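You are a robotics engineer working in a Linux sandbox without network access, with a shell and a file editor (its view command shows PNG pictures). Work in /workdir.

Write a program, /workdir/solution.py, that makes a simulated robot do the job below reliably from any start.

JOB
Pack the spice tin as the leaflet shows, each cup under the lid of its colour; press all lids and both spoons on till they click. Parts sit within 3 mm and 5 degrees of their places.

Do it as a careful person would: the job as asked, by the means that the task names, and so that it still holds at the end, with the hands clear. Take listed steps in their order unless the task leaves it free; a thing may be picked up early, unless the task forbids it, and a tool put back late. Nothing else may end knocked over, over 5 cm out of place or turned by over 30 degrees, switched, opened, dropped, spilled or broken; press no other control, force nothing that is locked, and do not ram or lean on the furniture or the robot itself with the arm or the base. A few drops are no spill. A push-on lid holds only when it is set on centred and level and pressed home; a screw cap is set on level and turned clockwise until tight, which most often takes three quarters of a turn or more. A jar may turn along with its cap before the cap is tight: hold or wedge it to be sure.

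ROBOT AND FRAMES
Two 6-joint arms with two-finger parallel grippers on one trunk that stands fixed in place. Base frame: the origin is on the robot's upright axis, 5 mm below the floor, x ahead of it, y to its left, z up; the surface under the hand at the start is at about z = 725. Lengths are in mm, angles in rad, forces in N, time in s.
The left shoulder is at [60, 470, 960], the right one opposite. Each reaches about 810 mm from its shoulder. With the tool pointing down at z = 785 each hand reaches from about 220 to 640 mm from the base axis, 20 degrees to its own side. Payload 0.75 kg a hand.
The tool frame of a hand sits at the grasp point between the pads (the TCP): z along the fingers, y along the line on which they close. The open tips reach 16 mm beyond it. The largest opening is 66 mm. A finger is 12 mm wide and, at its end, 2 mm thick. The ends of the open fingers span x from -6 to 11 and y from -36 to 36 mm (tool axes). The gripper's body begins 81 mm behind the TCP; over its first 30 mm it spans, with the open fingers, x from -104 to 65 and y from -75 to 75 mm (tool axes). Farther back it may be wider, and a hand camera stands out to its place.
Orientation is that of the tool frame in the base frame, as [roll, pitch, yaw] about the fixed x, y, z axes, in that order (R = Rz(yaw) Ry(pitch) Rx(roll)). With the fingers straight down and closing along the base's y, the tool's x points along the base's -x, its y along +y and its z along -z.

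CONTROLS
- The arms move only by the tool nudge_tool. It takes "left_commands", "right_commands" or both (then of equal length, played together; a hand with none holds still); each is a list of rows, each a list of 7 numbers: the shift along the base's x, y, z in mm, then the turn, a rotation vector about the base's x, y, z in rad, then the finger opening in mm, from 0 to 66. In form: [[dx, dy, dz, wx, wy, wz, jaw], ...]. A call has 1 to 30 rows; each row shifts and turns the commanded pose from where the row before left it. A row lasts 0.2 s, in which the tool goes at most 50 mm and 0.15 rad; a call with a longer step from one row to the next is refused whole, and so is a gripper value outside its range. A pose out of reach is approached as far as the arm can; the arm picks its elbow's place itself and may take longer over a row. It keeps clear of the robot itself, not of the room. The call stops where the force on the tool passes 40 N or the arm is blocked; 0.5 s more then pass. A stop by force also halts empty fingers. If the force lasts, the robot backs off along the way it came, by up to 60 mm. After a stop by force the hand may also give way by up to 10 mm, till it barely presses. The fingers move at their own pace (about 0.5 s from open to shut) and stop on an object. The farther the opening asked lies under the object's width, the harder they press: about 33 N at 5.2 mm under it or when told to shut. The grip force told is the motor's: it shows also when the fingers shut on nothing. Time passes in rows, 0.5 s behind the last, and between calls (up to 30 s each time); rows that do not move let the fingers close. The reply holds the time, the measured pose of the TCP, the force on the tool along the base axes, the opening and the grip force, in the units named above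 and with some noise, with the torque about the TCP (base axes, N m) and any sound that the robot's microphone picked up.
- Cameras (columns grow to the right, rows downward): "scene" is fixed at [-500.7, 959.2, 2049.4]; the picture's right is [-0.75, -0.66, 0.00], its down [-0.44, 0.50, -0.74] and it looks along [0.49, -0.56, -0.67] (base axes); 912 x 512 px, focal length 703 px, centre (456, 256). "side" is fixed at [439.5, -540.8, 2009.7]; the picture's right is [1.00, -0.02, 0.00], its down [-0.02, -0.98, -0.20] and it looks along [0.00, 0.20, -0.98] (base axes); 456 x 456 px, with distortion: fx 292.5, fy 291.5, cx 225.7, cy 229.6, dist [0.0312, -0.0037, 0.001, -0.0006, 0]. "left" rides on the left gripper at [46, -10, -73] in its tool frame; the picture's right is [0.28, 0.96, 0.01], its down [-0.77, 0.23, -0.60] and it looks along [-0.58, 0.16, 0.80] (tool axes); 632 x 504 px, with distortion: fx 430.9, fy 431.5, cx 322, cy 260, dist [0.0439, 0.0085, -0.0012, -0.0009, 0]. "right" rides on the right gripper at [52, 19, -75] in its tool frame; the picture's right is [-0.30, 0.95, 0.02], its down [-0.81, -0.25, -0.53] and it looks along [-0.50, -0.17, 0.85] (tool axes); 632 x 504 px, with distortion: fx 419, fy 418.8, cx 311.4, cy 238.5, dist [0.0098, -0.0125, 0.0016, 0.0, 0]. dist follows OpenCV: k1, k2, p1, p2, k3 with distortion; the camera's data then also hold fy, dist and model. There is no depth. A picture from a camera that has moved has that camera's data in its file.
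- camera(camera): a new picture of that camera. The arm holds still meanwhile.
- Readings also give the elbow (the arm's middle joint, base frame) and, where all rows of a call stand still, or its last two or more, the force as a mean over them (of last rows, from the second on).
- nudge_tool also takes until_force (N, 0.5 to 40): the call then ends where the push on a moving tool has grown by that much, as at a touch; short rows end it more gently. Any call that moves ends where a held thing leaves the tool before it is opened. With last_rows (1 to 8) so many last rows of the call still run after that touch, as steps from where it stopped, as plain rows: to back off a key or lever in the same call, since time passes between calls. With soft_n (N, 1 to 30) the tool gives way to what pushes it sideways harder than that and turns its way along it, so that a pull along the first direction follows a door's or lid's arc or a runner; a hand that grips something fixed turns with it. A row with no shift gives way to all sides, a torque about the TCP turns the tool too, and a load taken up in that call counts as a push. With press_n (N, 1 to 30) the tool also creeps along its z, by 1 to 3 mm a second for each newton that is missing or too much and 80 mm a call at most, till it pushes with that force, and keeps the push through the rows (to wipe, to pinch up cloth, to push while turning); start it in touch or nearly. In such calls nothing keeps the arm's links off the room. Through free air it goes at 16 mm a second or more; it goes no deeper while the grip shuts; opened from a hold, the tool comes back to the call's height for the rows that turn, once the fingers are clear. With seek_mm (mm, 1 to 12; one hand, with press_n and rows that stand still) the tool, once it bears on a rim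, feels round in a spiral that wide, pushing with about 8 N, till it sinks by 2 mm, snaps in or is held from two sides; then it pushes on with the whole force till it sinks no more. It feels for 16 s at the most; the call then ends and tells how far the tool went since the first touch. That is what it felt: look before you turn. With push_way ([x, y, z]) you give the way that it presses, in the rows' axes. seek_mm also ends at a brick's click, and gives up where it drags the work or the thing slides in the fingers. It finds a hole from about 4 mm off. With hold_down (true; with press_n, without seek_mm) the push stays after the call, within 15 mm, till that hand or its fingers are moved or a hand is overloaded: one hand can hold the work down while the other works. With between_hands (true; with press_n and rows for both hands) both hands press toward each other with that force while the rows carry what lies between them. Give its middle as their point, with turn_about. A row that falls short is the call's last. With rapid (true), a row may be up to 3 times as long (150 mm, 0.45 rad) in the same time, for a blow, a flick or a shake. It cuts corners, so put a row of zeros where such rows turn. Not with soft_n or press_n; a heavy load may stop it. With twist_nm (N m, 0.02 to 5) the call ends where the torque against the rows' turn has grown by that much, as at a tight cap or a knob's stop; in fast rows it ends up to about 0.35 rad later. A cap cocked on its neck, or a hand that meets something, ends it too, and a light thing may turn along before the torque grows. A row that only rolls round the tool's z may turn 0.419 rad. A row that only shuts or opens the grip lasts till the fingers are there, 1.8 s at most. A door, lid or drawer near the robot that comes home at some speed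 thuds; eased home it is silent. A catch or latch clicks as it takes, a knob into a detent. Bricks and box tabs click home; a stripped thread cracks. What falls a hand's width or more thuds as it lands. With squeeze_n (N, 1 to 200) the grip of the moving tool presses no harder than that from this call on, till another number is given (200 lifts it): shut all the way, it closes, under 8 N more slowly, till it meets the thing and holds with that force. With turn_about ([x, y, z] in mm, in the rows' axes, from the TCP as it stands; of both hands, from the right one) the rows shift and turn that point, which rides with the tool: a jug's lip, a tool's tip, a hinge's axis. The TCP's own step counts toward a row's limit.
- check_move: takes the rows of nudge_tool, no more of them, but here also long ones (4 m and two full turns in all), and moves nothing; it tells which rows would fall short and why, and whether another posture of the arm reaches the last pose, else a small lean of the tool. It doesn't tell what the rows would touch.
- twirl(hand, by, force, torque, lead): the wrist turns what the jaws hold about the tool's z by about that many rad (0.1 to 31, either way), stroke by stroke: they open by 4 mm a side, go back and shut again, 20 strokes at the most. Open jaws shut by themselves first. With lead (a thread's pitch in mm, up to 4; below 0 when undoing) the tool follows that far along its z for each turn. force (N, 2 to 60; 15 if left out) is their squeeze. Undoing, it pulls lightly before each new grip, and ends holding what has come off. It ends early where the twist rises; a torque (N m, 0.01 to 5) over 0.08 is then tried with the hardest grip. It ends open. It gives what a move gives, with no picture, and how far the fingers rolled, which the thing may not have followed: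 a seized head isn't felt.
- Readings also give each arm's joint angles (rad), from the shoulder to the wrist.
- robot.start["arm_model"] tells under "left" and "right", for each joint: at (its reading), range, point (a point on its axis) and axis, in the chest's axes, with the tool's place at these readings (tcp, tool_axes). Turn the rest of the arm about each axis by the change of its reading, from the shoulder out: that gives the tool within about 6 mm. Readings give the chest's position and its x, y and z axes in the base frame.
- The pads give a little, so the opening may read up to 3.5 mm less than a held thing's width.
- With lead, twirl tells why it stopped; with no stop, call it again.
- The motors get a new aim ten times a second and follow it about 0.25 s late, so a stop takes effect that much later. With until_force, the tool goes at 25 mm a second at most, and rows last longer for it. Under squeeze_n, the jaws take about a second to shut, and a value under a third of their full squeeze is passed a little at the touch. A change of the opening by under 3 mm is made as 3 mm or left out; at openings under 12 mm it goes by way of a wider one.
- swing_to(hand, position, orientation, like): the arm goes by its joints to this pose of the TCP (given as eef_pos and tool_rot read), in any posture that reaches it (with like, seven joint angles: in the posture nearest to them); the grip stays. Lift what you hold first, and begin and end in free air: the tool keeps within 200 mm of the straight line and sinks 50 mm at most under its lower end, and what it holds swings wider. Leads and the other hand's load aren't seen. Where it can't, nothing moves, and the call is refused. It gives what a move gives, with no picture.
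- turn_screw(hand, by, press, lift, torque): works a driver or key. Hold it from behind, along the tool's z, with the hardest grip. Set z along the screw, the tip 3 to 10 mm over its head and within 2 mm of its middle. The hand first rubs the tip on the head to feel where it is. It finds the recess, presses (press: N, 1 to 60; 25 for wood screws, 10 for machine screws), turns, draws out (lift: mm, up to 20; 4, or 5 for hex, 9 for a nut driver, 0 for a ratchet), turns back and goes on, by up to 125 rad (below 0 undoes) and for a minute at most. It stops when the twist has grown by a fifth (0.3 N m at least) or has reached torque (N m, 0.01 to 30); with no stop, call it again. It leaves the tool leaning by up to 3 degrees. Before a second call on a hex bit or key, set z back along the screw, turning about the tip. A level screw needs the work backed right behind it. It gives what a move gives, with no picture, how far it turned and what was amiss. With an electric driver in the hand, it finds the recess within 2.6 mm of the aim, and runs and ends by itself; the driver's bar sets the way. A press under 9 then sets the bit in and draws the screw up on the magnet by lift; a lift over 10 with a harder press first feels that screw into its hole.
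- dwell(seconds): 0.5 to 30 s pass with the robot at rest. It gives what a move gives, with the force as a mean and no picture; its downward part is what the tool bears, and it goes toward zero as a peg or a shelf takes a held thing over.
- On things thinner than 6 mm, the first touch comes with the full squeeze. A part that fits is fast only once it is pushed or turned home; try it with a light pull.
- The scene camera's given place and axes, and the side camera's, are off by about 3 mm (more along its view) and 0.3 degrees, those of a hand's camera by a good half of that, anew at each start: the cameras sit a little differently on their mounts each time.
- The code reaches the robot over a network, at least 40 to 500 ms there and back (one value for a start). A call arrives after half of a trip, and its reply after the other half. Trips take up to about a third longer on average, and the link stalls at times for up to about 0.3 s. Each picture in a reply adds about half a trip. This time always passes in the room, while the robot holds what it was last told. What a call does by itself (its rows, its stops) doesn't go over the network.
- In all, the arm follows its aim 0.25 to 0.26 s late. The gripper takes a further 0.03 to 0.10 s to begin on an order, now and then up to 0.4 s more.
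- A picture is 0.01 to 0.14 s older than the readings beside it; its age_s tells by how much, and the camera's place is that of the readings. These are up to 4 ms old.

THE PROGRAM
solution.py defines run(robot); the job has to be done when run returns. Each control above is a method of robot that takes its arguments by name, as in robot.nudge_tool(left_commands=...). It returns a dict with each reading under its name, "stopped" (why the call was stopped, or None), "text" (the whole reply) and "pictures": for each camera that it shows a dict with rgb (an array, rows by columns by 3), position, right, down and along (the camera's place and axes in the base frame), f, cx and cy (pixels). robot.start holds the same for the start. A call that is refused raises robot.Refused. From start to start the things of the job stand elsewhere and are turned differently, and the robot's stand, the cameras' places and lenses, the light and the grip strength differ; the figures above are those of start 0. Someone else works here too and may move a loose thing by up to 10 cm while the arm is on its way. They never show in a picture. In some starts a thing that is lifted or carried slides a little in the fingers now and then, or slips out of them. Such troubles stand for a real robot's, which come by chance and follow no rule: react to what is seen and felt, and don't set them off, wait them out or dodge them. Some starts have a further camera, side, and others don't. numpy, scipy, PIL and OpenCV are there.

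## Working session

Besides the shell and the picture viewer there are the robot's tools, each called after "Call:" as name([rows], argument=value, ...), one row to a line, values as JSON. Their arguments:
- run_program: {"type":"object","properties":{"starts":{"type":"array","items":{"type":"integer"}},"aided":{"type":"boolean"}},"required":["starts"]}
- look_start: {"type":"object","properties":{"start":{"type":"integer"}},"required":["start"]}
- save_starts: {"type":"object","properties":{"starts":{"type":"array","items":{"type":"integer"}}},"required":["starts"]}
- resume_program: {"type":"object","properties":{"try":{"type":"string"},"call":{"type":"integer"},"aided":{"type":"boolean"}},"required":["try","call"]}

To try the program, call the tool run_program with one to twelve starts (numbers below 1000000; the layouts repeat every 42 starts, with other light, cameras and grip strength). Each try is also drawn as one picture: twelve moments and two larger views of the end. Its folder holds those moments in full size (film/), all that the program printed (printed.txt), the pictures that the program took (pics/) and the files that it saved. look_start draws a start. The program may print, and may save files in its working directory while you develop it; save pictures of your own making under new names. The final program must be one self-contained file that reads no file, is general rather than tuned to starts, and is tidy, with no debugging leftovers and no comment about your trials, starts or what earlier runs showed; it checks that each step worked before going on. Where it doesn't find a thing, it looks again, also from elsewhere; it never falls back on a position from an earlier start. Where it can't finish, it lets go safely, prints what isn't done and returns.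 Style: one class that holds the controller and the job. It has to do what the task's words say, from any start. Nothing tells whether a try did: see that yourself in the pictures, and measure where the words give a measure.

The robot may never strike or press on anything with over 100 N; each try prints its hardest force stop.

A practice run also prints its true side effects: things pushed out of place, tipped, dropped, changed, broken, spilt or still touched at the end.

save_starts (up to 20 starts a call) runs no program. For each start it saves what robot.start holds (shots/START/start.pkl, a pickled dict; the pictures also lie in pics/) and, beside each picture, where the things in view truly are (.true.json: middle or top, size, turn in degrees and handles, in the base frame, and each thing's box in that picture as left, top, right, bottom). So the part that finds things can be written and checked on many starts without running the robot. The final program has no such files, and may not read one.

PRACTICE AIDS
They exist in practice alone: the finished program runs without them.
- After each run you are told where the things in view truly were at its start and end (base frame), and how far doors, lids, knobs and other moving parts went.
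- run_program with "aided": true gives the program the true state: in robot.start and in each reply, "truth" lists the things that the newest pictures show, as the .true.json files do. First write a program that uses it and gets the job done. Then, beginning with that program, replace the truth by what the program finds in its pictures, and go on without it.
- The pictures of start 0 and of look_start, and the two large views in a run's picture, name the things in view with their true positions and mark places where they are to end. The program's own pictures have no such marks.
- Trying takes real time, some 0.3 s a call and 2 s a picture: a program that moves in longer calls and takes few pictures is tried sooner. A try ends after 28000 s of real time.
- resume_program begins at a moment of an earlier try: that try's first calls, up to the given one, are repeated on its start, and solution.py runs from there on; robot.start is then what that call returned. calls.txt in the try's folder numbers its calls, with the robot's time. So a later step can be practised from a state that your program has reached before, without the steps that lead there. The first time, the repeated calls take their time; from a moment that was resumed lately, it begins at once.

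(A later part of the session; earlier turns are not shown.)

```bash
cd /workdir; cat dev/x_dev.py dev/x_log.py; cat dev/x_str.py; cat dev/build.py dev/ed.py; cat dev/t6.py
```

```text
import pickle,time,copy,os
np.set_printoptions(precision=1,suppress=True,linewidth=200)
def _draw(v,t,o,before=None):
    im=(v.rgb*(0.7+0.3*v.clear[...,None])).clip(0,255).astype(np.uint8);P=t.at+t.size*o[:,:3]@t.axes.T
    f=(np.cross(o[:,3:6]@t.axes.T,t.axes[:,2])*(v.C-P)).sum(1)>0
    for u in project(v,P-np.outer(f*o[:,6]*t.size,t.axes[:,2])): cv2.circle(im,tuple((u*8).round().astype(int)),6,(0,255,255),-1,cv2.LINE_AA,3)
    return im
_fit=fit
def fit(views,thing,slack,outline=None,tin=None):
    a=thing.at;r=_fit(views,thing,slack,outline,tin)
    if len(views)==1 and hasattr(views[0],'n'):
        v=views[0];v.k=getattr(v,'k',0)+1;im=_draw(v,thing,thing.kind.outline if outline is None else outline)
        cv2.putText(im,'%d %.2f %.2f %s'%(v.n,*r,thing.at-a),(5,20),0,.6,(255,0,255),2);cv2.imwrite('fit_%03d_%d.jpg'%(v.n,v.k),im[...,::-1])
    return r
class Spy:
    def __init__(s,robot): s.r=robot;s.start=robot.start;s.Refused=robot.Refused;s.n=0;s.T={t['name']:t for t in robot.start.get('truth',[])};s.f=open('trace.txt','w');s.last=robot.start;s.spoons=[]
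    def __getattr__(s,name):
        def call(**k):
            if s.n>1500: raise SystemExit('too many calls')
            r=getattr(s.r,name)(**k);s.n+=1;s.T.update({t['name']:t for t in r.get('truth',[])})
            for t in r.get('truth',[]):
                if 'spoon' in t['name']: s.spoons=[u for u in s.spoons if norm(np.subtract(u['centre'],t['centre']))>3]+[t]
            if 'clock' in r and 'left_eef_pos' in r:
                s.last=r;x={k:v for k,v in r.items() if v and 'joints allow' not in k and not k.startswith(('stops so','stopped in')) and not k.startswith(('left_','right_','left joints','right joints','chest','clock','text','truth','pictures'))}
                if x: (x!={'heard':'snap'} and print('  !',s.n,str(x)[:200]));print('  !',s.n,x,file=s.f)
            return r
        return call
class Dev(Packer):
    def look(s,arm):
        v=Packer.look(s,arm);v.n=s.robot.n
        if s.parts:
            w=copy.copy(v);w.rgb=w.rgb.astype(np.uint8);w.arm=None;w.hand=arm.hand;pickle.dump(w.__dict__,open('view_%03d.pkl'%v.n,'wb'))
        return v
    def move(s,arm,*legs,**k):
        try: Packer.move(s,arm,*legs,**k)
        finally: print(s.robot.n,s.robot.last['clock'],arm.hand[0],'goal',legs[-1][0],'miss',arm.p-legs[-1][0],turn_of(arm.axes@legs[-1][1].T)*1e3,'F',arm.force,'w',arm.width,'spare',(arm.aim-arm.q-lead(arm,arm.q,arm.sense))*1e3,file=s.robot.f,flush=True)
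    def save(s,tag):
        K=['TIN','CUP','LID','GLASS','SPOON','CUP_TRAY','LID_TRAY']
        class Pk(pickle.Pickler):
            def persistent_id(_,o):
                if o is Record: return 'Record'
                for k in K:
                    if o is globals()[k]: return k
        Pk(open('state_%d.pkl'%s.robot.n,'wb')).dump({k:v for k,v in s.__dict__.items() if k not in('robot','views')});print('== saved',s.robot.n,tag,'t',s.robot.last['clock'])
    def load(s,run,n):
        class Un(pickle.Unpickler):
            def persistent_load(_,k): return globals()[k]
        s.__dict__.update(Un(open('/workdir/runs/%s/state_%d.pkl'%(run,n),'rb')).load());s.robot.n=n;s.views=[]
SP=dict(zip(COLOURS,'salt turmeric mustard chilli cardamom masala cumin'.split()))
def true(P,name):
    T=P.robot.T;c,k=(name.split()+[''])[:2];n='glass tin lid' if c=='glass' else SP[c]+' cup' if k=='cup' else c+' cup lid'
    f=lambda t:np.r_[t['centre'][:2],t['foot_top_z'][0]]
    return (f(T[n])-f(T['round spice tin']),T[n]['tilt']) if n in T else None
def resume(robot,run,n):
    P=Dev.__new__(Dev);P.robot=Spy(robot);P.load(run,n);return P
def _wrap(name,after):
    def f(s,*a,**k):
        arm=a[0] if hasattr(a[0],'hand') else None;pre=(getattr(arm,'hold',0),getattr(arm,'hold_axes',np.eye(3)),s.robot.n)
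        r=getattr(Packer,name)(s,*a,**k);after(s,a,r,pre);return r
    setattr(Dev,name,f)
def _t(s,*a): print('   ',s.robot.n,*a,file=s.robot.f,flush=True)
_wrap('see_load',lambda s,a,r,pre:_t(s,'HOLD',a[0].load.name,'w',a[0].width,a[0].hold-pre[0],turn_of(a[0].hold_axes@pre[1].T)*1e3))
_wrap('guide',lambda s,a,r,pre:_t(s,'GUIDE',r,'tol',a[4],'calls',s.robot.n-pre[2]))
_wrap('see_tin',lambda s,a,r,pre:_t(s,'SEE',s.tin.at,'head %.1f'%np.degrees(s.heading),[t.name for t in r],np.array([norm((c.at-s.slot(i))[:2]) for i,c in enumerate(s.cups) if c.packed])))
def _send(s,arm,aims):
    try: Packer.send(s,arm,aims)
    finally:
        if getattr(s,'goal',None) is not None: _t(s,'PRESS',arm.p+arm.axes@arm.hold-s.goal,'F',turn(-UP*bearing(arm,arm.p))@arm.force,arm.width,s.robot.last.get('heard'))
def _press(s,arm,goal,*a):
    s.goal=goal;_t(s,'PRESS0',arm.p+arm.axes@arm.hold-s.goal,'F',turn(-UP*bearing(arm,arm.p))@arm.force)
    try: return Packer.press(s,arm,goal,*a)
    finally: s.goal=None
Dev.send=_send;Dev.press=_press
def _attempt(s,step,*a):
    r=Packer.attempt(s,step,*a)
    if not r: print('  TROUBLE',s.robot.n,step.__name__,str(s.trouble)[:90]);_t(s,'TROUBLE',step.__name__,s.trouble)
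    return r
def _transfer(s,t):
    s.note='';n=s.robot.n;_t(s,'TRANSFER',t.name)
    try: Packer.transfer(s,t)
    finally:
        s.quiet_save();print('%d-%d'%(n,s.robot.n),t.name,s.note,'ok' if t.packed else '--',errs(s,t))
def _plan(s,t,g):
    c=Packer.plan(s,t,g);s.note='%s%.0f/%.0f'%(c.arm.hand[0],c.cost,100*np.arccos(-c.take[2,2]));return c
def _seek(s,t):
    a=t.at;n=s.robot.n
    try: Packer.seek(s,t)
    finally: print('  seek',n,s.robot.n,t.name,t.at-a)
def quiet_save(s):
    import io,contextlib
    tr=s.__dict__.pop('trouble',None)
    with contextlib.redirect_stdout(io.StringIO()): s.save('')
    s.trouble=tr
def errs(P,t=None):
    T=P.robot.T
    if not T: return ''
    if t is not None and t.kind in (GLASS,SPOON): return true(P,'glass lid') if t.kind is GLASS else ''
    c=np.array([true(P,t.name)[0][:2] for t in P.cups]);k=[i for i,t in enumerate(P.cups) if t.packed and i]
    if not k: return ''
    h=np.angle(np.mean([np.exp(1j*(heading_of(c[i])-(i-1)*np.pi/3)) for i in k]))
    return np.array([norm(c[i]-(i>0)*55.6*P.size*way(h+(i-1)*np.pi/3)[:2]) for i in [0]+k]).max().round(1)
def _tidy(s):
    n=s.robot.n;Packer.tidy(s);s.quiet_save();print('%d-%d tidy'%(n,s.robot.n),errs(s),max(norm((c.at-s.slot(i))[:2]) for i,c in enumerate(s.cups)).round(1))
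def _survey(s):
    try: Packer.survey(s)
    finally: keep(s)
    s.quiet_save();print(s.robot.n,'survey size %.3f'%s.size,s.tin.at,[int(norm((s.tin.at-a.shoulder)[:2])) for a in s.arms])
def keep(P):
    V=[]
    for v in P.views:
        d={k:v.__dict__[k] for k in ('K','slop','q','width','p','axes','C','R','J')};d['hand']=v.arm.hand
        d['rgb']=cv2.imencode('.png',v.rgb.clip(0,255).round().astype(np.uint8))[1];d['clear']=cv2.imencode('.png',v.clear)[1];V.append(d)
    pickle.dump((V,P.robot.T,P.robot.spoons),open('views.pkl','wb'))
Dev.attempt=_attempt;Dev.transfer=_transfer;Dev.plan=_plan;Dev.seek=_seek;Dev.quiet_save=quiet_save;Dev.tidy=_tidy;Dev.survey=_survey
def run(robot):
    P=Dev(Spy(robot));P.run();print('END',P.robot.n,P.robot.last['clock'])
import pickle
class Q(Packer):
    mode=''
    def follow(self, arm, path, rest=1):
        if not hasattr(arm,'spare'): arm.spare,arm.doubt=np.zeros(6),3.
        aims, q = [], arm.q
        gain=1 if 'o' in self.mode else arm.doubt/(1+arm.doubt)
        spare = arm.spare+gain*(arm.aim - q - lead(arm, q, arm.sense)-arm.spare)
        arm.doubt=gain+0.1+np.abs(path[-1]-q)[:3].max()/0.06
        if 'm' in self.mode: spare[[0,3,5]]=0;arm.sense[[0,3,5]]=0
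        q0=q
        for goal in path:
            if 'f' in self.mode: arm.sense[[0,3,5]]*=.7
            arm.sense = np.clip(arm.sense + (goal - q) / (0.0008 if 'm' not in self.mode else np.array([.0015,.0008,.0008,.003,.0008,.003])), -1, 1)
            arm.spare = spare * np.exp(-np.abs(goal - q0) / 0.25)
            aims.append(goal + lead(arm, goal, arm.sense) + arm.spare)
            q = goal
        self.send(arm, aims + aims[-1:] * rest)
def run(robot):
    P=Q(robot);log=[];rng=np.random.default_rng(int(robot.start['left_eef_pos'][0]*10));P.table=720.
    for a in P.arms: P.park(a);P.synchronise(a)
    for a in P.arms:
        for r,lean in ((420,0),(530,0.1),(630,.42)):
            h=a.side*rng.uniform(.8,.95);p0=a.shoulder*[1,1,0]+r*way(h)+UP*855;R=tool_axes(h,lean)
            P.travel(a,p0+UP*20,R);P.synchronise(a)
            P.mode='m'
            for var in (('m',3,0),('m',2,0),('t',3,.5),('t',3,.9),('t',1.5,.5),('t',1.5,.9),('j',2,.6),('t',2,0)):
                k,dz,g=var
                p=p0+np.r_[rng.uniform(-12,12,2),0];o=np.r_[rng.normal(size=2),0]*(g>0 or k=='m');P.move(a,(p+UP*30+o,R,15),(p+UP*12+o,R,6));E=[]
                for i in range(7):
                    t=p+UP*(12-dz*(i+1));J=forward(a,a.aim)[2]
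                    if k=='m': P.move(a,(t,R,2))
                    else:
                        d=np.linalg.solve(J,np.r_[g*(t-a.p)[:2],-dz,0,0,0])
                        if k=='j':
                            e=d[0]/g;d1=a.q[0]+e+.0015*np.clip(e/.0015,-1,1)-a.aim[0]-d[0]
                            d+=np.linalg.solve(J,np.r_[J[:3,0]*d1,0,0,0])
                        P.send(a,[a.aim+d/2,a.aim+d,a.aim+d])
                    E.append(np.r_[turn(-UP*h)@(a.p-t),turn(-UP*h)@turn_of(a.axes@R.T),a.aim-a.q])
                log.append((a.hand,r,var,np.array(E)))
        P.park(a)
    pickle.dump(log,open('log.pkl','wb'))
import sys,glob
s=''.join(open(f).read() for f in sorted(glob.glob('/workdir/src/*.py')))
for f in sys.argv[1:]: s+='\n\n'+open('/workdir/dev/'+f).read()
open('/workdir/solution.py','w').write(s);compile(s,'solution.py','exec')
def sub(f,*pairs):
    f='/workdir/'+f;s=open(f).read()
    for a,b in pairs:
        assert s.count(a)==1,(f,a,s.count(a)); s=s.replace(a,b)
    open(f,'w').write(s)
def cut(f,a,b,new):
    f='/workdir/'+f;s=open(f).read();i=s.index(a);j=s.index(b,i+1) if b else len(s);open(f,'w').write(s[:i]+new+s[j:])
exec(open('/workdir/dev/off.py').read())
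def dry(P):
    o=[]
    for t in P.cups+P.lids+[P.glass]+P.spoons:
        s=''
        for _ in range(3):
            c=P.plan(t,P.goals(t));s+='%s%.0f/%.0f/%.0f'%(c.arm.hand[0],c.cost,100*np.arccos(-c.take[2,2]),stretch(c.arm,P.grip_point(t.kind,c.site,c.leave)-c.leave@TIP,c.leave))
            t.at,t.axes,t.packed=c.site.at,c.site.axes,c.site.packed
            if t.packed: break
            s+='>'
        o.append(s)
    print('  ',*o[:7]);print('  ',*o[7:14]);print('  ',*o[14:])
def prepared(st):
    P=surveyed(st)
    if not hasattr(P,'area'):
        import os
        if not os.path.exists(f'/workdir/v/tr{st}.pkl'):
            V,T=views_of(P,f'029_start{st}')
            for t in P.trays: t.at[2]=P.table;fit_tray(V,t)
            pickle.dump(([(t.at,t.half) for t in P.trays],work_area(V,P.tin.at,P.trays)),open(f'/workdir/v/tr{st}.pkl','wb'))
        tr,P.area=pickle.load(open(f'/workdir/v/tr{st}.pkl','rb'))
        for t,(a,h) in zip(P.trays,tr): t.at,t.half=a,h
    return P
if __name__=='__main__':
  ims=[]
  for st in map(int,sys.argv[1:]):
    P=prepared(st);d=lambda:np.round([norm((P.tin.at-a.shoulder)[:2]) for a in P.arms]);d0=d();p=P.place_for_tin();s=p-P.tin.at;P.tin.at=p
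    t=time.time();P.choose_heading();print(st,d0,s[:2].round(),d(),'heading',round(np.degrees(P.heading)),round(time.time()-t),[t.half for t in P.trays]);ims.append(chart(P,str(st)));dry(P)
  sheet(ims,3)
```

```bash
cd /workdir; cat dev/off.py; cat v/sh.py v/tr.sh; ls; ls dev; ls runs | tail -30
```

```text
import sys,pickle,glob,time,copy;sys.path.insert(0,'/workdir/dev')
import numpy as np
np.set_printoptions(precision=2,suppress=True,linewidth=200)
from plot import *
_s=''.join(open(f).read() for f in sorted(glob.glob('/workdir/src/*.py')));open('/tmp/all.py','w').write(_s);exec(compile(_s,'/tmp/all.py','exec'))
def load6(st):
    L=pickle.load(open(f'/workdir/runs/006_start{st}/log.pkl','rb'));S=L[0][2]
    arms={h:arm_of(S,h) for h in HANDS};V=[]
    errs,pts=pickle.load(open(f'/workdir/v/cal{st}.pkl','rb'))
    for h,e in zip(HANDS,errs):
        a=arms[h];a.errors=e.copy();a.errors[6:9]+=a.eye-turn(e[9:])@a.eye
    T={}
    for i,e in enumerate(L[1:]):
        n,k,r=e[:3]
        if n=='camera':
            h=k['camera']
            if h not in arms or (st==0 and i<52): continue
            v=view_of(r['pictures'][h],arms[h]);hide_fingers(v,3);T.update({t['name']:t for t in r.get('truth',[])});v.call=i+1;V.append(v)
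        elif 'left_eef_pos' in r:
            for h,a in arms.items(): a.q=joints_of(a,r);a.width=r[h+'_gripper_width']
    return T,arms,V
def draw(v,things,k=1,outline=None):
    im=cv2.resize((v.rgb*(0.6+0.4*v.clear[...,None])).clip(0,255).astype(np.uint8),None,fx=k,fy=k,interpolation=cv2.INTER_CUBIC)
    for t in things:
        o=t.kind.outline if outline is None else outline
        P=t.at+t.size*o[:,:3]@t.axes.T
        f=(np.cross(o[:,3:6]@t.axes.T,t.axes[:,2])*(v.C-P)).sum(1)>0
        for u in project(v,P-np.outer(f*o[:,6]*t.size,t.axes[:,2])): cv2.circle(im,tuple((((u+.5)*k-.5)*8).round().astype(int)),7,(0,255,255),-1,cv2.LINE_AA,3)
    return im
def crop(v,t,n=380,outline=None):
    u=project(v,t.at+UP*t.kind.height/2);r=1.3*t.kind.radius*v.K[0,0]/((t.at-v.C)@v.R[:,2]);k=n/2/r
    w=copy.copy(v);M=np.array([[k,0,n/2-k*u[0]],[0,k,n/2-k*u[1]],[0,0,1]]);w.K=M@v.K
    w.rgb=cv2.warpAffine(v.rgb,M[:2],(n,n),flags=cv2.INTER_CUBIC);w.clear=cv2.warpAffine(v.clear,M[:2],(n,n))
    return draw(w,[t],outline=outline)
def load(run,tags=None):
    import json
    S,log,pics=pickle.load(open(f'/workdir/runs/{run}/log.pkl','rb'));arms=[arm_of(S,h) for h in HANDS];V=[]
    for h,tag,q,w,p in pics:
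        if tags and tag not in tags: continue
        a=arms[HANDS.index(h)];a.q=q;a.width=w;v=view_of(p,a);hide_fingers(v,6);v.tag=tag;V.append(v)
    return {t['name']:t for t in S['truth']},arms,V,log,S
def load14(st):
    T,arms,V,log,S=load(f'014_start{st}');E,SL,pts=pickle.load(open(f'/workdir/v/c14_{st}.pkl','rb'))
    for a,e in zip(arms,E): a.errors=e
    for v,s in zip(V,SL): v.slop=s;pose_view(v)
    return T,arms,V,pts,S
def near(V,c,n=10,r=20): return sorted([v for v in V if sample(v,project(v,(c+r*way(np.arange(12)))[None]))[1].mean()>.8],key=lambda v:norm(v.C-c))[:n]
def foot(t): return np.r_[t['centre'][:2],t['foot_top_z'][0]]
def state(run,n):
    class Un(pickle.Unpickler):
        def persistent_load(_,k): return globals()[k]
    P=Packer.__new__(Packer);P.__dict__.update(Un(open('/workdir/runs/%s/state_%d.pkl'%(run,n),'rb')).load());return P
def view(run,n):
    v=Record(**pickle.load(open('/workdir/runs/%s/view_%03d.pkl'%(run,n),'rb')));v.rgb=v.rgb.astype(np.float32);return v
def truth(st): 
    import json
    T={}
    for f in glob.glob(f'/workdir/shots/{st}/pics/*.true.json'):
        j=json.load(open(f));T.update({t['name']:t for t in (j if isinstance(j,list) else j['things'])})
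    return T
def polar(v,c,r0,r1,step=.1,n=360):
    rr=np.arange(r0,r1,step);P=c+rr[:,None,None]*way(np.arange(n)*2*np.pi/n)[None];col,s=sample(v,project(v,P));return rr,col,s
def surveyed(st):
    d=sorted(glob.glob(f'/workdir/runs/*_start{st}/views.pkl'))[-1].split('/')[-2]
    n=min(int(f.split('_')[-1][:-4]) for f in glob.glob(f'/workdir/runs/{d}/state_*.pkl'));return state(d,n)
def views_of(P,run):
    V,T,sp=pickle.load(open(f'/workdir/runs/{run}/views.pkl','rb'));W=[]
    for d in V:
        v=Record(**d);v.rgb=cv2.imdecode(v.rgb,-1).astype(np.float32);v.clear=cv2.imdecode(v.clear,-1);v.arm=P.arms[HANDS.index(v.hand)];W.append(v)
    return W,T
def chart(P,title='',k=.42):
    im=np.full((int(700*k),int(1300*k),3),255,np.uint8);u=lambda p:(int((650-p[1])*k),int((830-p[0])*k))
    for p in P.clutter.data: cv2.circle(im,u(p),1,(255,150,150) if p[2]<P.table+60 else (200,0,0),-1)
    for a in P.arms:
        for r in (560,650,700): cv2.circle(im,u(a.shoulder),int(r*k),(180,220,180),1)
    cv2.line(im,u((182,-650)),u((182,650)),(0,0,0))
    for t in P.trays: cv2.polylines(im,[np.array([u(t.at+t.axes[:,:2]@(t.kind.half*t.size*c)) for c in ([1,1],[1,-1],[-1,-1],[-1,1])])],True,(120,120,120))
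    for t in P.parts+[P.tin]:
        for x,r,_ in P.size*np.array(t.kind.solids): cv2.circle(im,u(t.at+x*t.axes[:,0]),int(r*k),(0,0,200),1)
    cv2.putText(im,title,(3,15),0,.5,(0,0,0));return im
def sheet(ims,cols):
    ims=ims+[np.full_like(ims[0],255)]*(-len(ims)%cols);cv2.imwrite('/workdir/v/a.png',np.vstack([np.hstack(ims[i:i+cols]) for i in range(0,len(ims),cols)])[...,::-1])
import sys,pickle,cv2,numpy as np,glob
# sh.py run cols scale items (N = raw view, N_k = fit picture)
run,cols,sc=glob.glob('/workdir/runs/'+sys.argv[1])[0],int(sys.argv[2]),float(sys.argv[3]);ims=[]
for it in sys.argv[4:]:
    if '_' in it: n,k=it.split('_');im=cv2.imread('%s/fit_%03d_%s.jpg'%(run,int(n),k))
    else:
        v=pickle.load(open('%s/view_%03d.pkl'%(run,int(it)),'rb'));im=np.ascontiguousarray(v['rgb'][...,::-1]);cv2.putText(im,it,(5,20),0,.6,(255,0,255),2)
    if im is not None: ims.append(cv2.resize(im,None,fx=sc,fy=sc,interpolation=cv2.INTER_AREA if sc<1 else cv2.INTER_CUBIC))
ims+=[ims[0]*0]*(-len(ims)%cols);cv2.imwrite('/workdir/v/a.png',np.vstack([np.hstack(ims[i:i+cols]) for i in range(0,len(ims),cols)]))
#!/bin/bash
awk -v a=$2 -v b=$3 '{n=($1=="!")?$2:$1} n>=a && n<=b' /workdir/runs/$1/trace.txt | sed 's/ spare.*//; s/  */ /g' | cut -c1-${4:-130}
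dev
pics
runs
shots
solution.py
src
start0
v
a_fric.py
a_str.py
a_str2.py
ba0.py
build.py
ed.py
fing.py
fing2.py
fing3.py
fit0.py
kp.py
lib0.py
mock.py
off.py
plot.py
src_v0
t1.py
t2.py
t3.py
t4.py
t5.py
t6.py
tomo.py
top.py
x_chk.py
x_cups.py
x_dev.py
x_fric.py
x_glass.py
x_id.py
x_in.py
x_job.py
x_lid.py
x_log.py
x_spoon.py
x_str.py
x_surv.py
x_surv2.py
x_t.py
029_start10
029_start11
029_start12
029_start19
029_start23
029_start24
029_start25
029_start28
029_start36
029_start38
029_start8
029_start9
030_start24
031_start24
032_start11
032_start19
032_start24
032_start36
033_start19
034_start11
035_start0
035_start12
035_start9
036_start0
037_start0
038_start0
039_start0
039_start12
040_start0
040_start12
```

```bash
cd /workdir; ls runs/032_start36 | grep -E '_(70[0-9]|73[0-9]|75[0-9])' ; python v/sh.py 032_start36 3 0.8 705 732 754; bash v/tr.sh 032_start36 704 752
```

```text
fit_703_1.jpg
fit_705_1.jpg
fit_705_2.jpg
fit_705_3.jpg
fit_705_4.jpg
fit_705_5.jpg
fit_705_6.jpg
fit_705_7.jpg
fit_705_8.jpg
fit_730_1.jpg
fit_732_1.jpg
fit_732_2.jpg
fit_732_3.jpg
fit_732_4.jpg
fit_732_5.jpg
fit_732_6.jpg
fit_732_7.jpg
fit_732_8.jpg
fit_732_9.jpg
fit_752_1.jpg
fit_754_1.jpg
fit_754_2.jpg
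fit_754_3.jpg
fit_754_4.jpg
fit_754_5.jpg
fit_754_6.jpg
fit_754_7.jpg
view_703.pkl
view_705.pkl
view_730.pkl
view_732.pkl
view_752.pkl
view_754.pkl
704 1145.0 r goal [ 356.7 -154.3 826. ] miss [1.6 0.8 1.4] [ 4. -5.6 2.5] F [2.2 3.7 5.9] w 11.5
 705 HOLD brown lid w 11.5 [ 0.3 0.1 -0.3] [ 2.8 1.6 -0. ]
 705 SEE [ 440.8 -236.6 717.8] head -153.5 ['white lid', 'yellow lid', 'red lid', 'green lid', 'brown cup'] [0.2 2.4 0.1 2.5 0.8 0
706 1147.2 r goal [ 397.5 -205.5 818.5] miss [-0.4 1.4 0.4] [-4.1 -2.6 -5.5] F [3.8 3.8 6.5] w 11.5
707 1149.0 r goal [ 396. -204.4 800.1] miss [ 1.4 -0.1 -0.2] [ 1.1 0.5 -0.7] F [3.3 3.2 6.1] w 11.5
 707 GUIDE [ 1.3 -0. -0.2] tol 2.0 calls 1
708 1150.6 r goal [ 394.5 -203.5 791.1] miss [-0.3 -1.2 0.1] [0.9 0.4 2.4] F [4.5 3. 6.5] w 11.5
709 1151.6 r goal [ 394.5 -203.6 790.7] miss [-1.4 -1.5 -2.7] [-5.7 7.2 1.5] F [-4.9 -4.6 3.6] w 11.5
710 1152.7 r goal [ 394.7 -203.4 789.1] miss [-1.6 -1.6 -1. ] [ 0.1 -0. 0. ] F [-10.5 -8.7 4.1] w 11.5
711 1153.7 r goal [ 394.7 -203.4 789.1] miss [1.1 1.3 0.8] [ 5.2 -2.6 -2. ] F [-13.1 -10.7 3.1] w 11.5
712 1154.7 r goal [ 394.7 -203.6 789.4] miss [1.3 2. 0.6] [ 0. -0.7 1.6] F [12.8 8.7 -6.1] w 11.5
713 1155.7 r goal [ 394.6 -203.6 789.5] miss [-0.3 0.6 -0.7] [-1. 1.6 -1.2] F [13.4 11.1 -6.7] w 11.5
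714 1156.7 r goal [ 394.7 -203.5 789.1] miss [-0.3 0.4 0.5] [ 1.1 -1.1 -0.3] F [13.5 10.9 -7.4] w 11.5
 714 GUIDE [-0.3 0.5 -1.5] tol 0.6 calls 7
715 1158.2 r goal [ 394.7 -203.6 783.1] miss [ 0.6 -0.2 2.5] [ 1.1 -1.9 2. ] F [1.9 2.5 4.8] w 11.5
 715 GUIDE [ 0.7 -0.1 2.5] tol 3 calls 1
 715 PRESS0 [ 0.7 -0.1 3.5] F [3. 0.8 4.8]
 716 PRESS [-0. -1. 1.7] F [ 4.7 -0. 6.2] 11.5 None
 717 PRESS [ 0.2 -0.9 1.3] F [4. 0.8 9.1] 11.5 None
 718 PRESS [ 0.2 -1. 1.2] F [ 6.9 -0.2 10.6] 11.5 None
 719 PRESS [ 0. -0.9 0.8] F [-1.3 -0.4 12.4] 11.5 None
 720 PRESS [-0.2 -1. 0.7] F [-9.8 -0.3 14.9] 11.5 None
 721 PRESS [-0.3 -1.1 0.6] F [-3.6 -1.5 18.1] 11.5 None
 722 PRESS [-0.5 -1.3 0.2] F [-7.8 -2.3 19.3] 11.8 None
 723 PRESS [-0.8 -1.2 -1.2] F [-6.1 -2.3 21.2] 11.8 None
 724 PRESS [-1.2 -1.3 -3.5] F [-10.9 -1.8 21.8] 11.8 None
 725 PRESS [-1.1 -1.2 -4.3] F [-13.9 -1.5 22.4] 11.8 None
 726 PRESS [-1. -1.1 -4.3] F [-14.3 -1.8 26.3] 11.8 None
 727 PRESS [-0.9 -0.9 -4.4] F [-17.6 -2.4 30.4] 11.8 None
 728 PRESS [-0.8 -0.4 -4.2] F [ 8.8 0.4 10.5] 11.5 None
 728 TROUBLE put the brown lid did not click
729 1173.7 r goal [ 394.2 -203.6 832.8] miss [-1.2 -3.5 -3.8] [-7.7 10.6 0.4] F [-2. 0.2 -9. ] w 11.5
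 730 HOLD brown lid w 11.5 [-0.3 -0.1 -4.7] [3. 8.6 0.2]
731 1176.1 r goal [ 346.1 -153.9 826.6] miss [0.9 1.7 2.4] [ 1.4 -4.2 -1.6] F [1.1 0.3 6.2] w 11.5
 732 HOLD brown lid w 11.5 [ 0.1 -0. -0.1] [-3.1 1. 0. ]
 732 SEE [ 440.4 -237.1 717.9] head -153.3 ['white lid', 'yellow lid', 'red lid', 'brown cup'] [0.5 2.2 0.2 2.3 0.9 0.4 1.3]
733 1178.5 r goal [ 396.8 -206.6 813.8] miss [-0.8 -1.2 -1.5] [-4.4 2.7 -2.7] F [-7.4 -4.1 4.3] w 11.5
734 1180.3 r goal [ 395.4 -205.6 795.4] miss [0.3 0.4 0.9] [ 2.8 -3.4 2.5] F [4.3 2.1 6.5] w 11.5
 734 GUIDE [0.4 0.5 0.9] tol 2.0 calls 1
735 1181.9 r goal [ 393.9 -204.8 786.4] miss [1.4 1.2 0.7] [-0.2 -0. 1.3] F [4.6 2.1 5.4] w 11.5
736 1182.9 r goal [ 393.9 -204.8 786.4] miss [ 0.4 1.2 -0.6] [ 2. 0.1 -0.9] F [ 9.4 5.8 -7. ] w 11.5
737 1183.9 r goal [ 393.9 -204.8 785.3] miss [-0.6 0.2 -0.2] [-2.2 2.6 1.9] F [12.4 10.2 -5.1] w 11.5
738 1184.9 r goal [ 394. -204.8 784.6] miss [ 0.9 -0.2 0.1] [ 6.4 -3.5 1.4] F [-0.6 0.3 4.5] w 11.5
739 1186.0 r goal [ 393.9 -204.9 784.4] miss [ 0.3 -0.2 0.1] [ -2.2 0.7 -10.1] F [10. 6.8 -4.5] w 11.5
 739 GUIDE [ 0.2 -0.3 -1.9] tol 0.6 calls 5
740 1187.3 r goal [ 393.9 -204.9 778.4] miss [-1.7 -1.2 1. ] [ 0.1 -3.1 1.2] F [4.6 2.9 5.2] w 11.5
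 740 GUIDE [-1.6 -1.2 1. ] tol 3 calls 1
 740 PRESS0 [-1.6 -1.2 2. ] F [ 5.4 -0.6 5.2]
 741 PRESS [-1.6 -1.2 1.6] F [-11.5 -0. 9.4] 11.5 None
 742 PRESS [-1.6 -1.1 1.4] F [-11.8 0.1 13.8] 11.5 None
 743 PRESS [-0.8 -0.1 1.1] F [-13.3 0.9 15.5] 11.5 None
 744 PRESS [-0.8 -0.1 1.1] F [-10.3 0.2 18.7] 11.5 None
 745 PRESS [-0.5 0.1 1. ] F [-15.3 0.7 20. ] 11.5 None
 746 PRESS [-0.4 0.1 1. ] F [-8.9 1.8 22.4] 11.5 None
 747 PRESS [-0.4 0.2 0.9] F [-14.2 1.4 24.5] 11.5 None
 748 PRESS [-0.2 0.1 1.1] F [-15.3 0.8 25.6] 11.5 None
 749 PRESS [-0.2 0.1 1. ] F [-14.8 0.9 31.7] 11.8 None
 750 PRESS [-0.3 0.4 1. ] F [-7.9 0.2 9.7] 11.8 None
 750 TROUBLE put the brown lid did not click
751 1199.7 r goal [ 393.7 -204.4 833.3] miss [-2.5 -1.4 -3.8] [-8.1 10.7 4.4] F [ -2.7 -1.1 -10. ] w 11.5
 752 HOLD brown lid w 11.5 [ 0.1 0. -0. ] [1.3 8.5 0.2]
```

View /workdir/v/a.png

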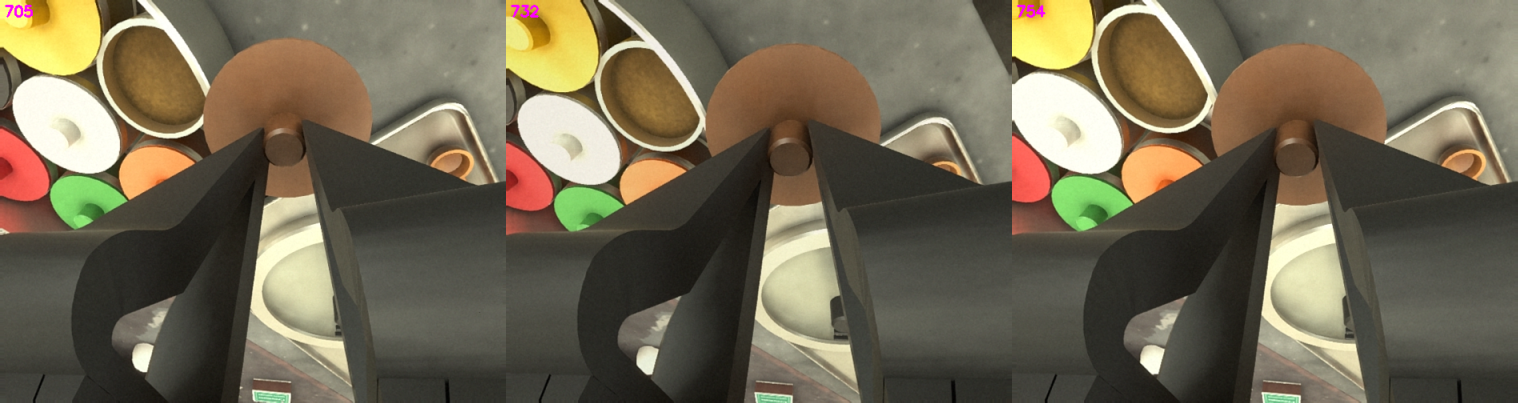

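View /workdir/start0/pics/000_scene.png

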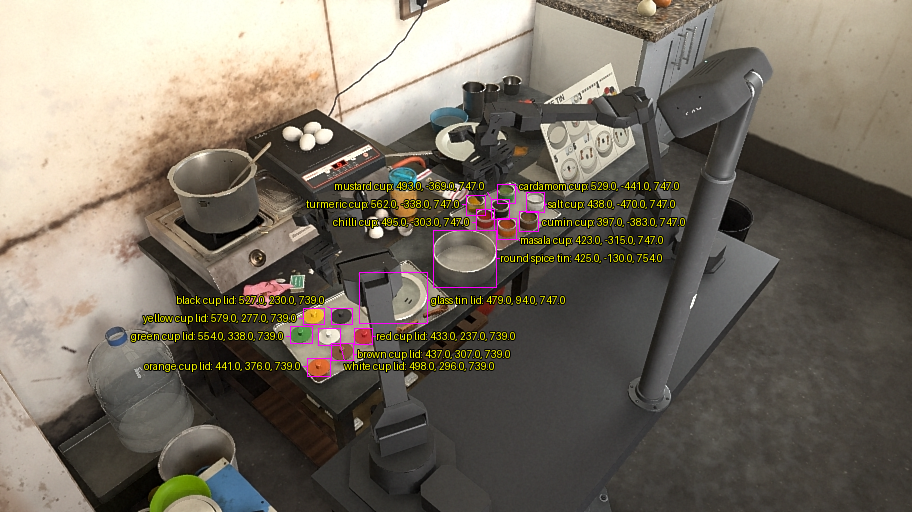

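```bash
cd /workdir; python - <<'E'
import cv2,numpy as np
ims=[]
for f in ('705_8','732_9','754_7'):
    im=cv2.imread(f'runs/032_start36/fit_{f}.jpg');ims.append(cv2.resize(im[:240,:330],None,fx=1.6,fy=1.6,interpolation=cv2.INTER_CUBIC))
cv2.imwrite('v/a.png',np.hstack(ims))
E
bash v/tr.sh 032_start36 753 775
```

```text
753 1201.9 r goal [ 355.9 -154. 821.8] miss [2.6 4.1 1. ] [ 6.7 -7. 2.9] F [3.6 2.5 5.2] w 11.5
 754 HOLD brown lid w 11.5 [ 0. -0. 0.] [0.2 0.5 0. ]
 754 SEE [ 440.3 -237. 718. ] head -152.8 ['white lid', 'yellow lid', 'red lid', 'green lid', 'orange lid', 'brown cup'] [0.5 1. 0
755 1204.2 r goal [ 395. -207.7 813.8] miss [-1.6 0.3 -0.8] [-3.8 -1.4 -2.4] F [13.6 11.2 -5.5] w 11.5
756 1206.0 r goal [ 393.5 -206.7 795.5] miss [ 1.2 -0.8 1.9] [3.8 1.7 1.4] F [3.9 2.8 5.4] w 11.5
757 1207.0 r goal [ 393.5 -206.8 795.5] miss [ 1.2 -0.7 -0. ] [-1.3 0.6 1.5] F [3.1 1.7 6.1] w 11.5
 757 GUIDE [ 1.2 -0.7 -0. ] tol 2.0 calls 2
758 1208.6 r goal [ 392. -205.9 786.5] miss [-0.5 -0.7 0.1] [ 0.9 -2. 3.7] F [5.3 1.9 5.8] w 11.5
759 1209.6 r goal [ 392. -205.9 786.2] miss [-0.8 -1.5 -1.5] [ -4.2 3.1 -10.4] F [-10.4 -9.7 3.8] w 11.5
760 1210.6 r goal [ 392.1 -205.8 784.5] miss [-0.8 -1.3 0. ] [-0.6 -0.5 0.7] F [-11.3 -11.7 3.5] w 11.5
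761 1211.6 r goal [ 392. -205.8 784.5] miss [-0.4 0.2 -0.5] [-0.3 -0. -0.2] F [-10.6 -11.7 2.6] w 11.5
 761 GUIDE [-0.4 0.2 -2.5] tol 0.6 calls 4
762 1212.8 r goal [ 392. -205.8 778.5] miss [-0.1 0.2 0.1] [-2.7 1.4 0.2] F [-7.8 -7.6 5.2] w 11.5
 762 GUIDE [-0.2 0.1 0.1] tol 3 calls 1
 762 PRESS0 [-0.2 0.1 1.1] F [-10.8 -1.1 5.2]
 763 PRESS [0. 0.4 1. ] F [-9.9 -1.3 6.8] 11.5 None
 764 PRESS [0.4 0.9 0.7] F [-7.6 -1.1 9.5] 11.5 None
 765 PRESS [0.4 0.9 0.5] F [-14. -0.5 10.6] 11.5 None
 766 PRESS [0.6 0.9 0.4] F [ 5.3 -1.3 15.2] 11.5 None
 767 PRESS [0.7 1. 0.4] F [ 4.3 -0.7 15.6] 11.5 None
 ! 768 {'heard': 'snap'}
 768 PRESS [ 0.4 0.5 -0.4] F [ 5.9 0.2 14.5] 11.8 snap
 769 PRESS [ 0.4 0.8 -0.4] F [-11.4 0.3 7. ] 11.5 None
770 1221.3 r goal [ 392.4 -205.1 780.1] miss [-0.1 -0.1 -2.5] [-0.8 5. 0.8] F [ -2.7 -2.3 -10.4] w 11.5
771 1222.3 r goal [ 395. -204.9 777.2] miss [-0.8 0.5 2.4] [4. 1.1 0.2] F [-8.9 -6.5 2.5] w 11.5
772 1223.3 r goal [ 395. -205. 778.1] miss [ 0.5 0.7 -0.6] [-1.1 1.5 0.1] F [-13.7 -9.1 4.4] w 11.5
773 1224.3 r goal [ 395. -205. 777.] miss [1.8 1.3 0.6] [ 3.1 -6.7 -0.3] F [ 7.3 5.6 -0.7] w 11.5
774 1225.3 r goal [ 394.9 -205.1 777.1] miss [0.4 0.3 0.3] [ 3.4 -4.4 0.4] F [15.4 10.4 -5.6] w 11.5
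 774 GUIDE [ 0.5 0.4 -0.8] tol 0.6 calls 4
```

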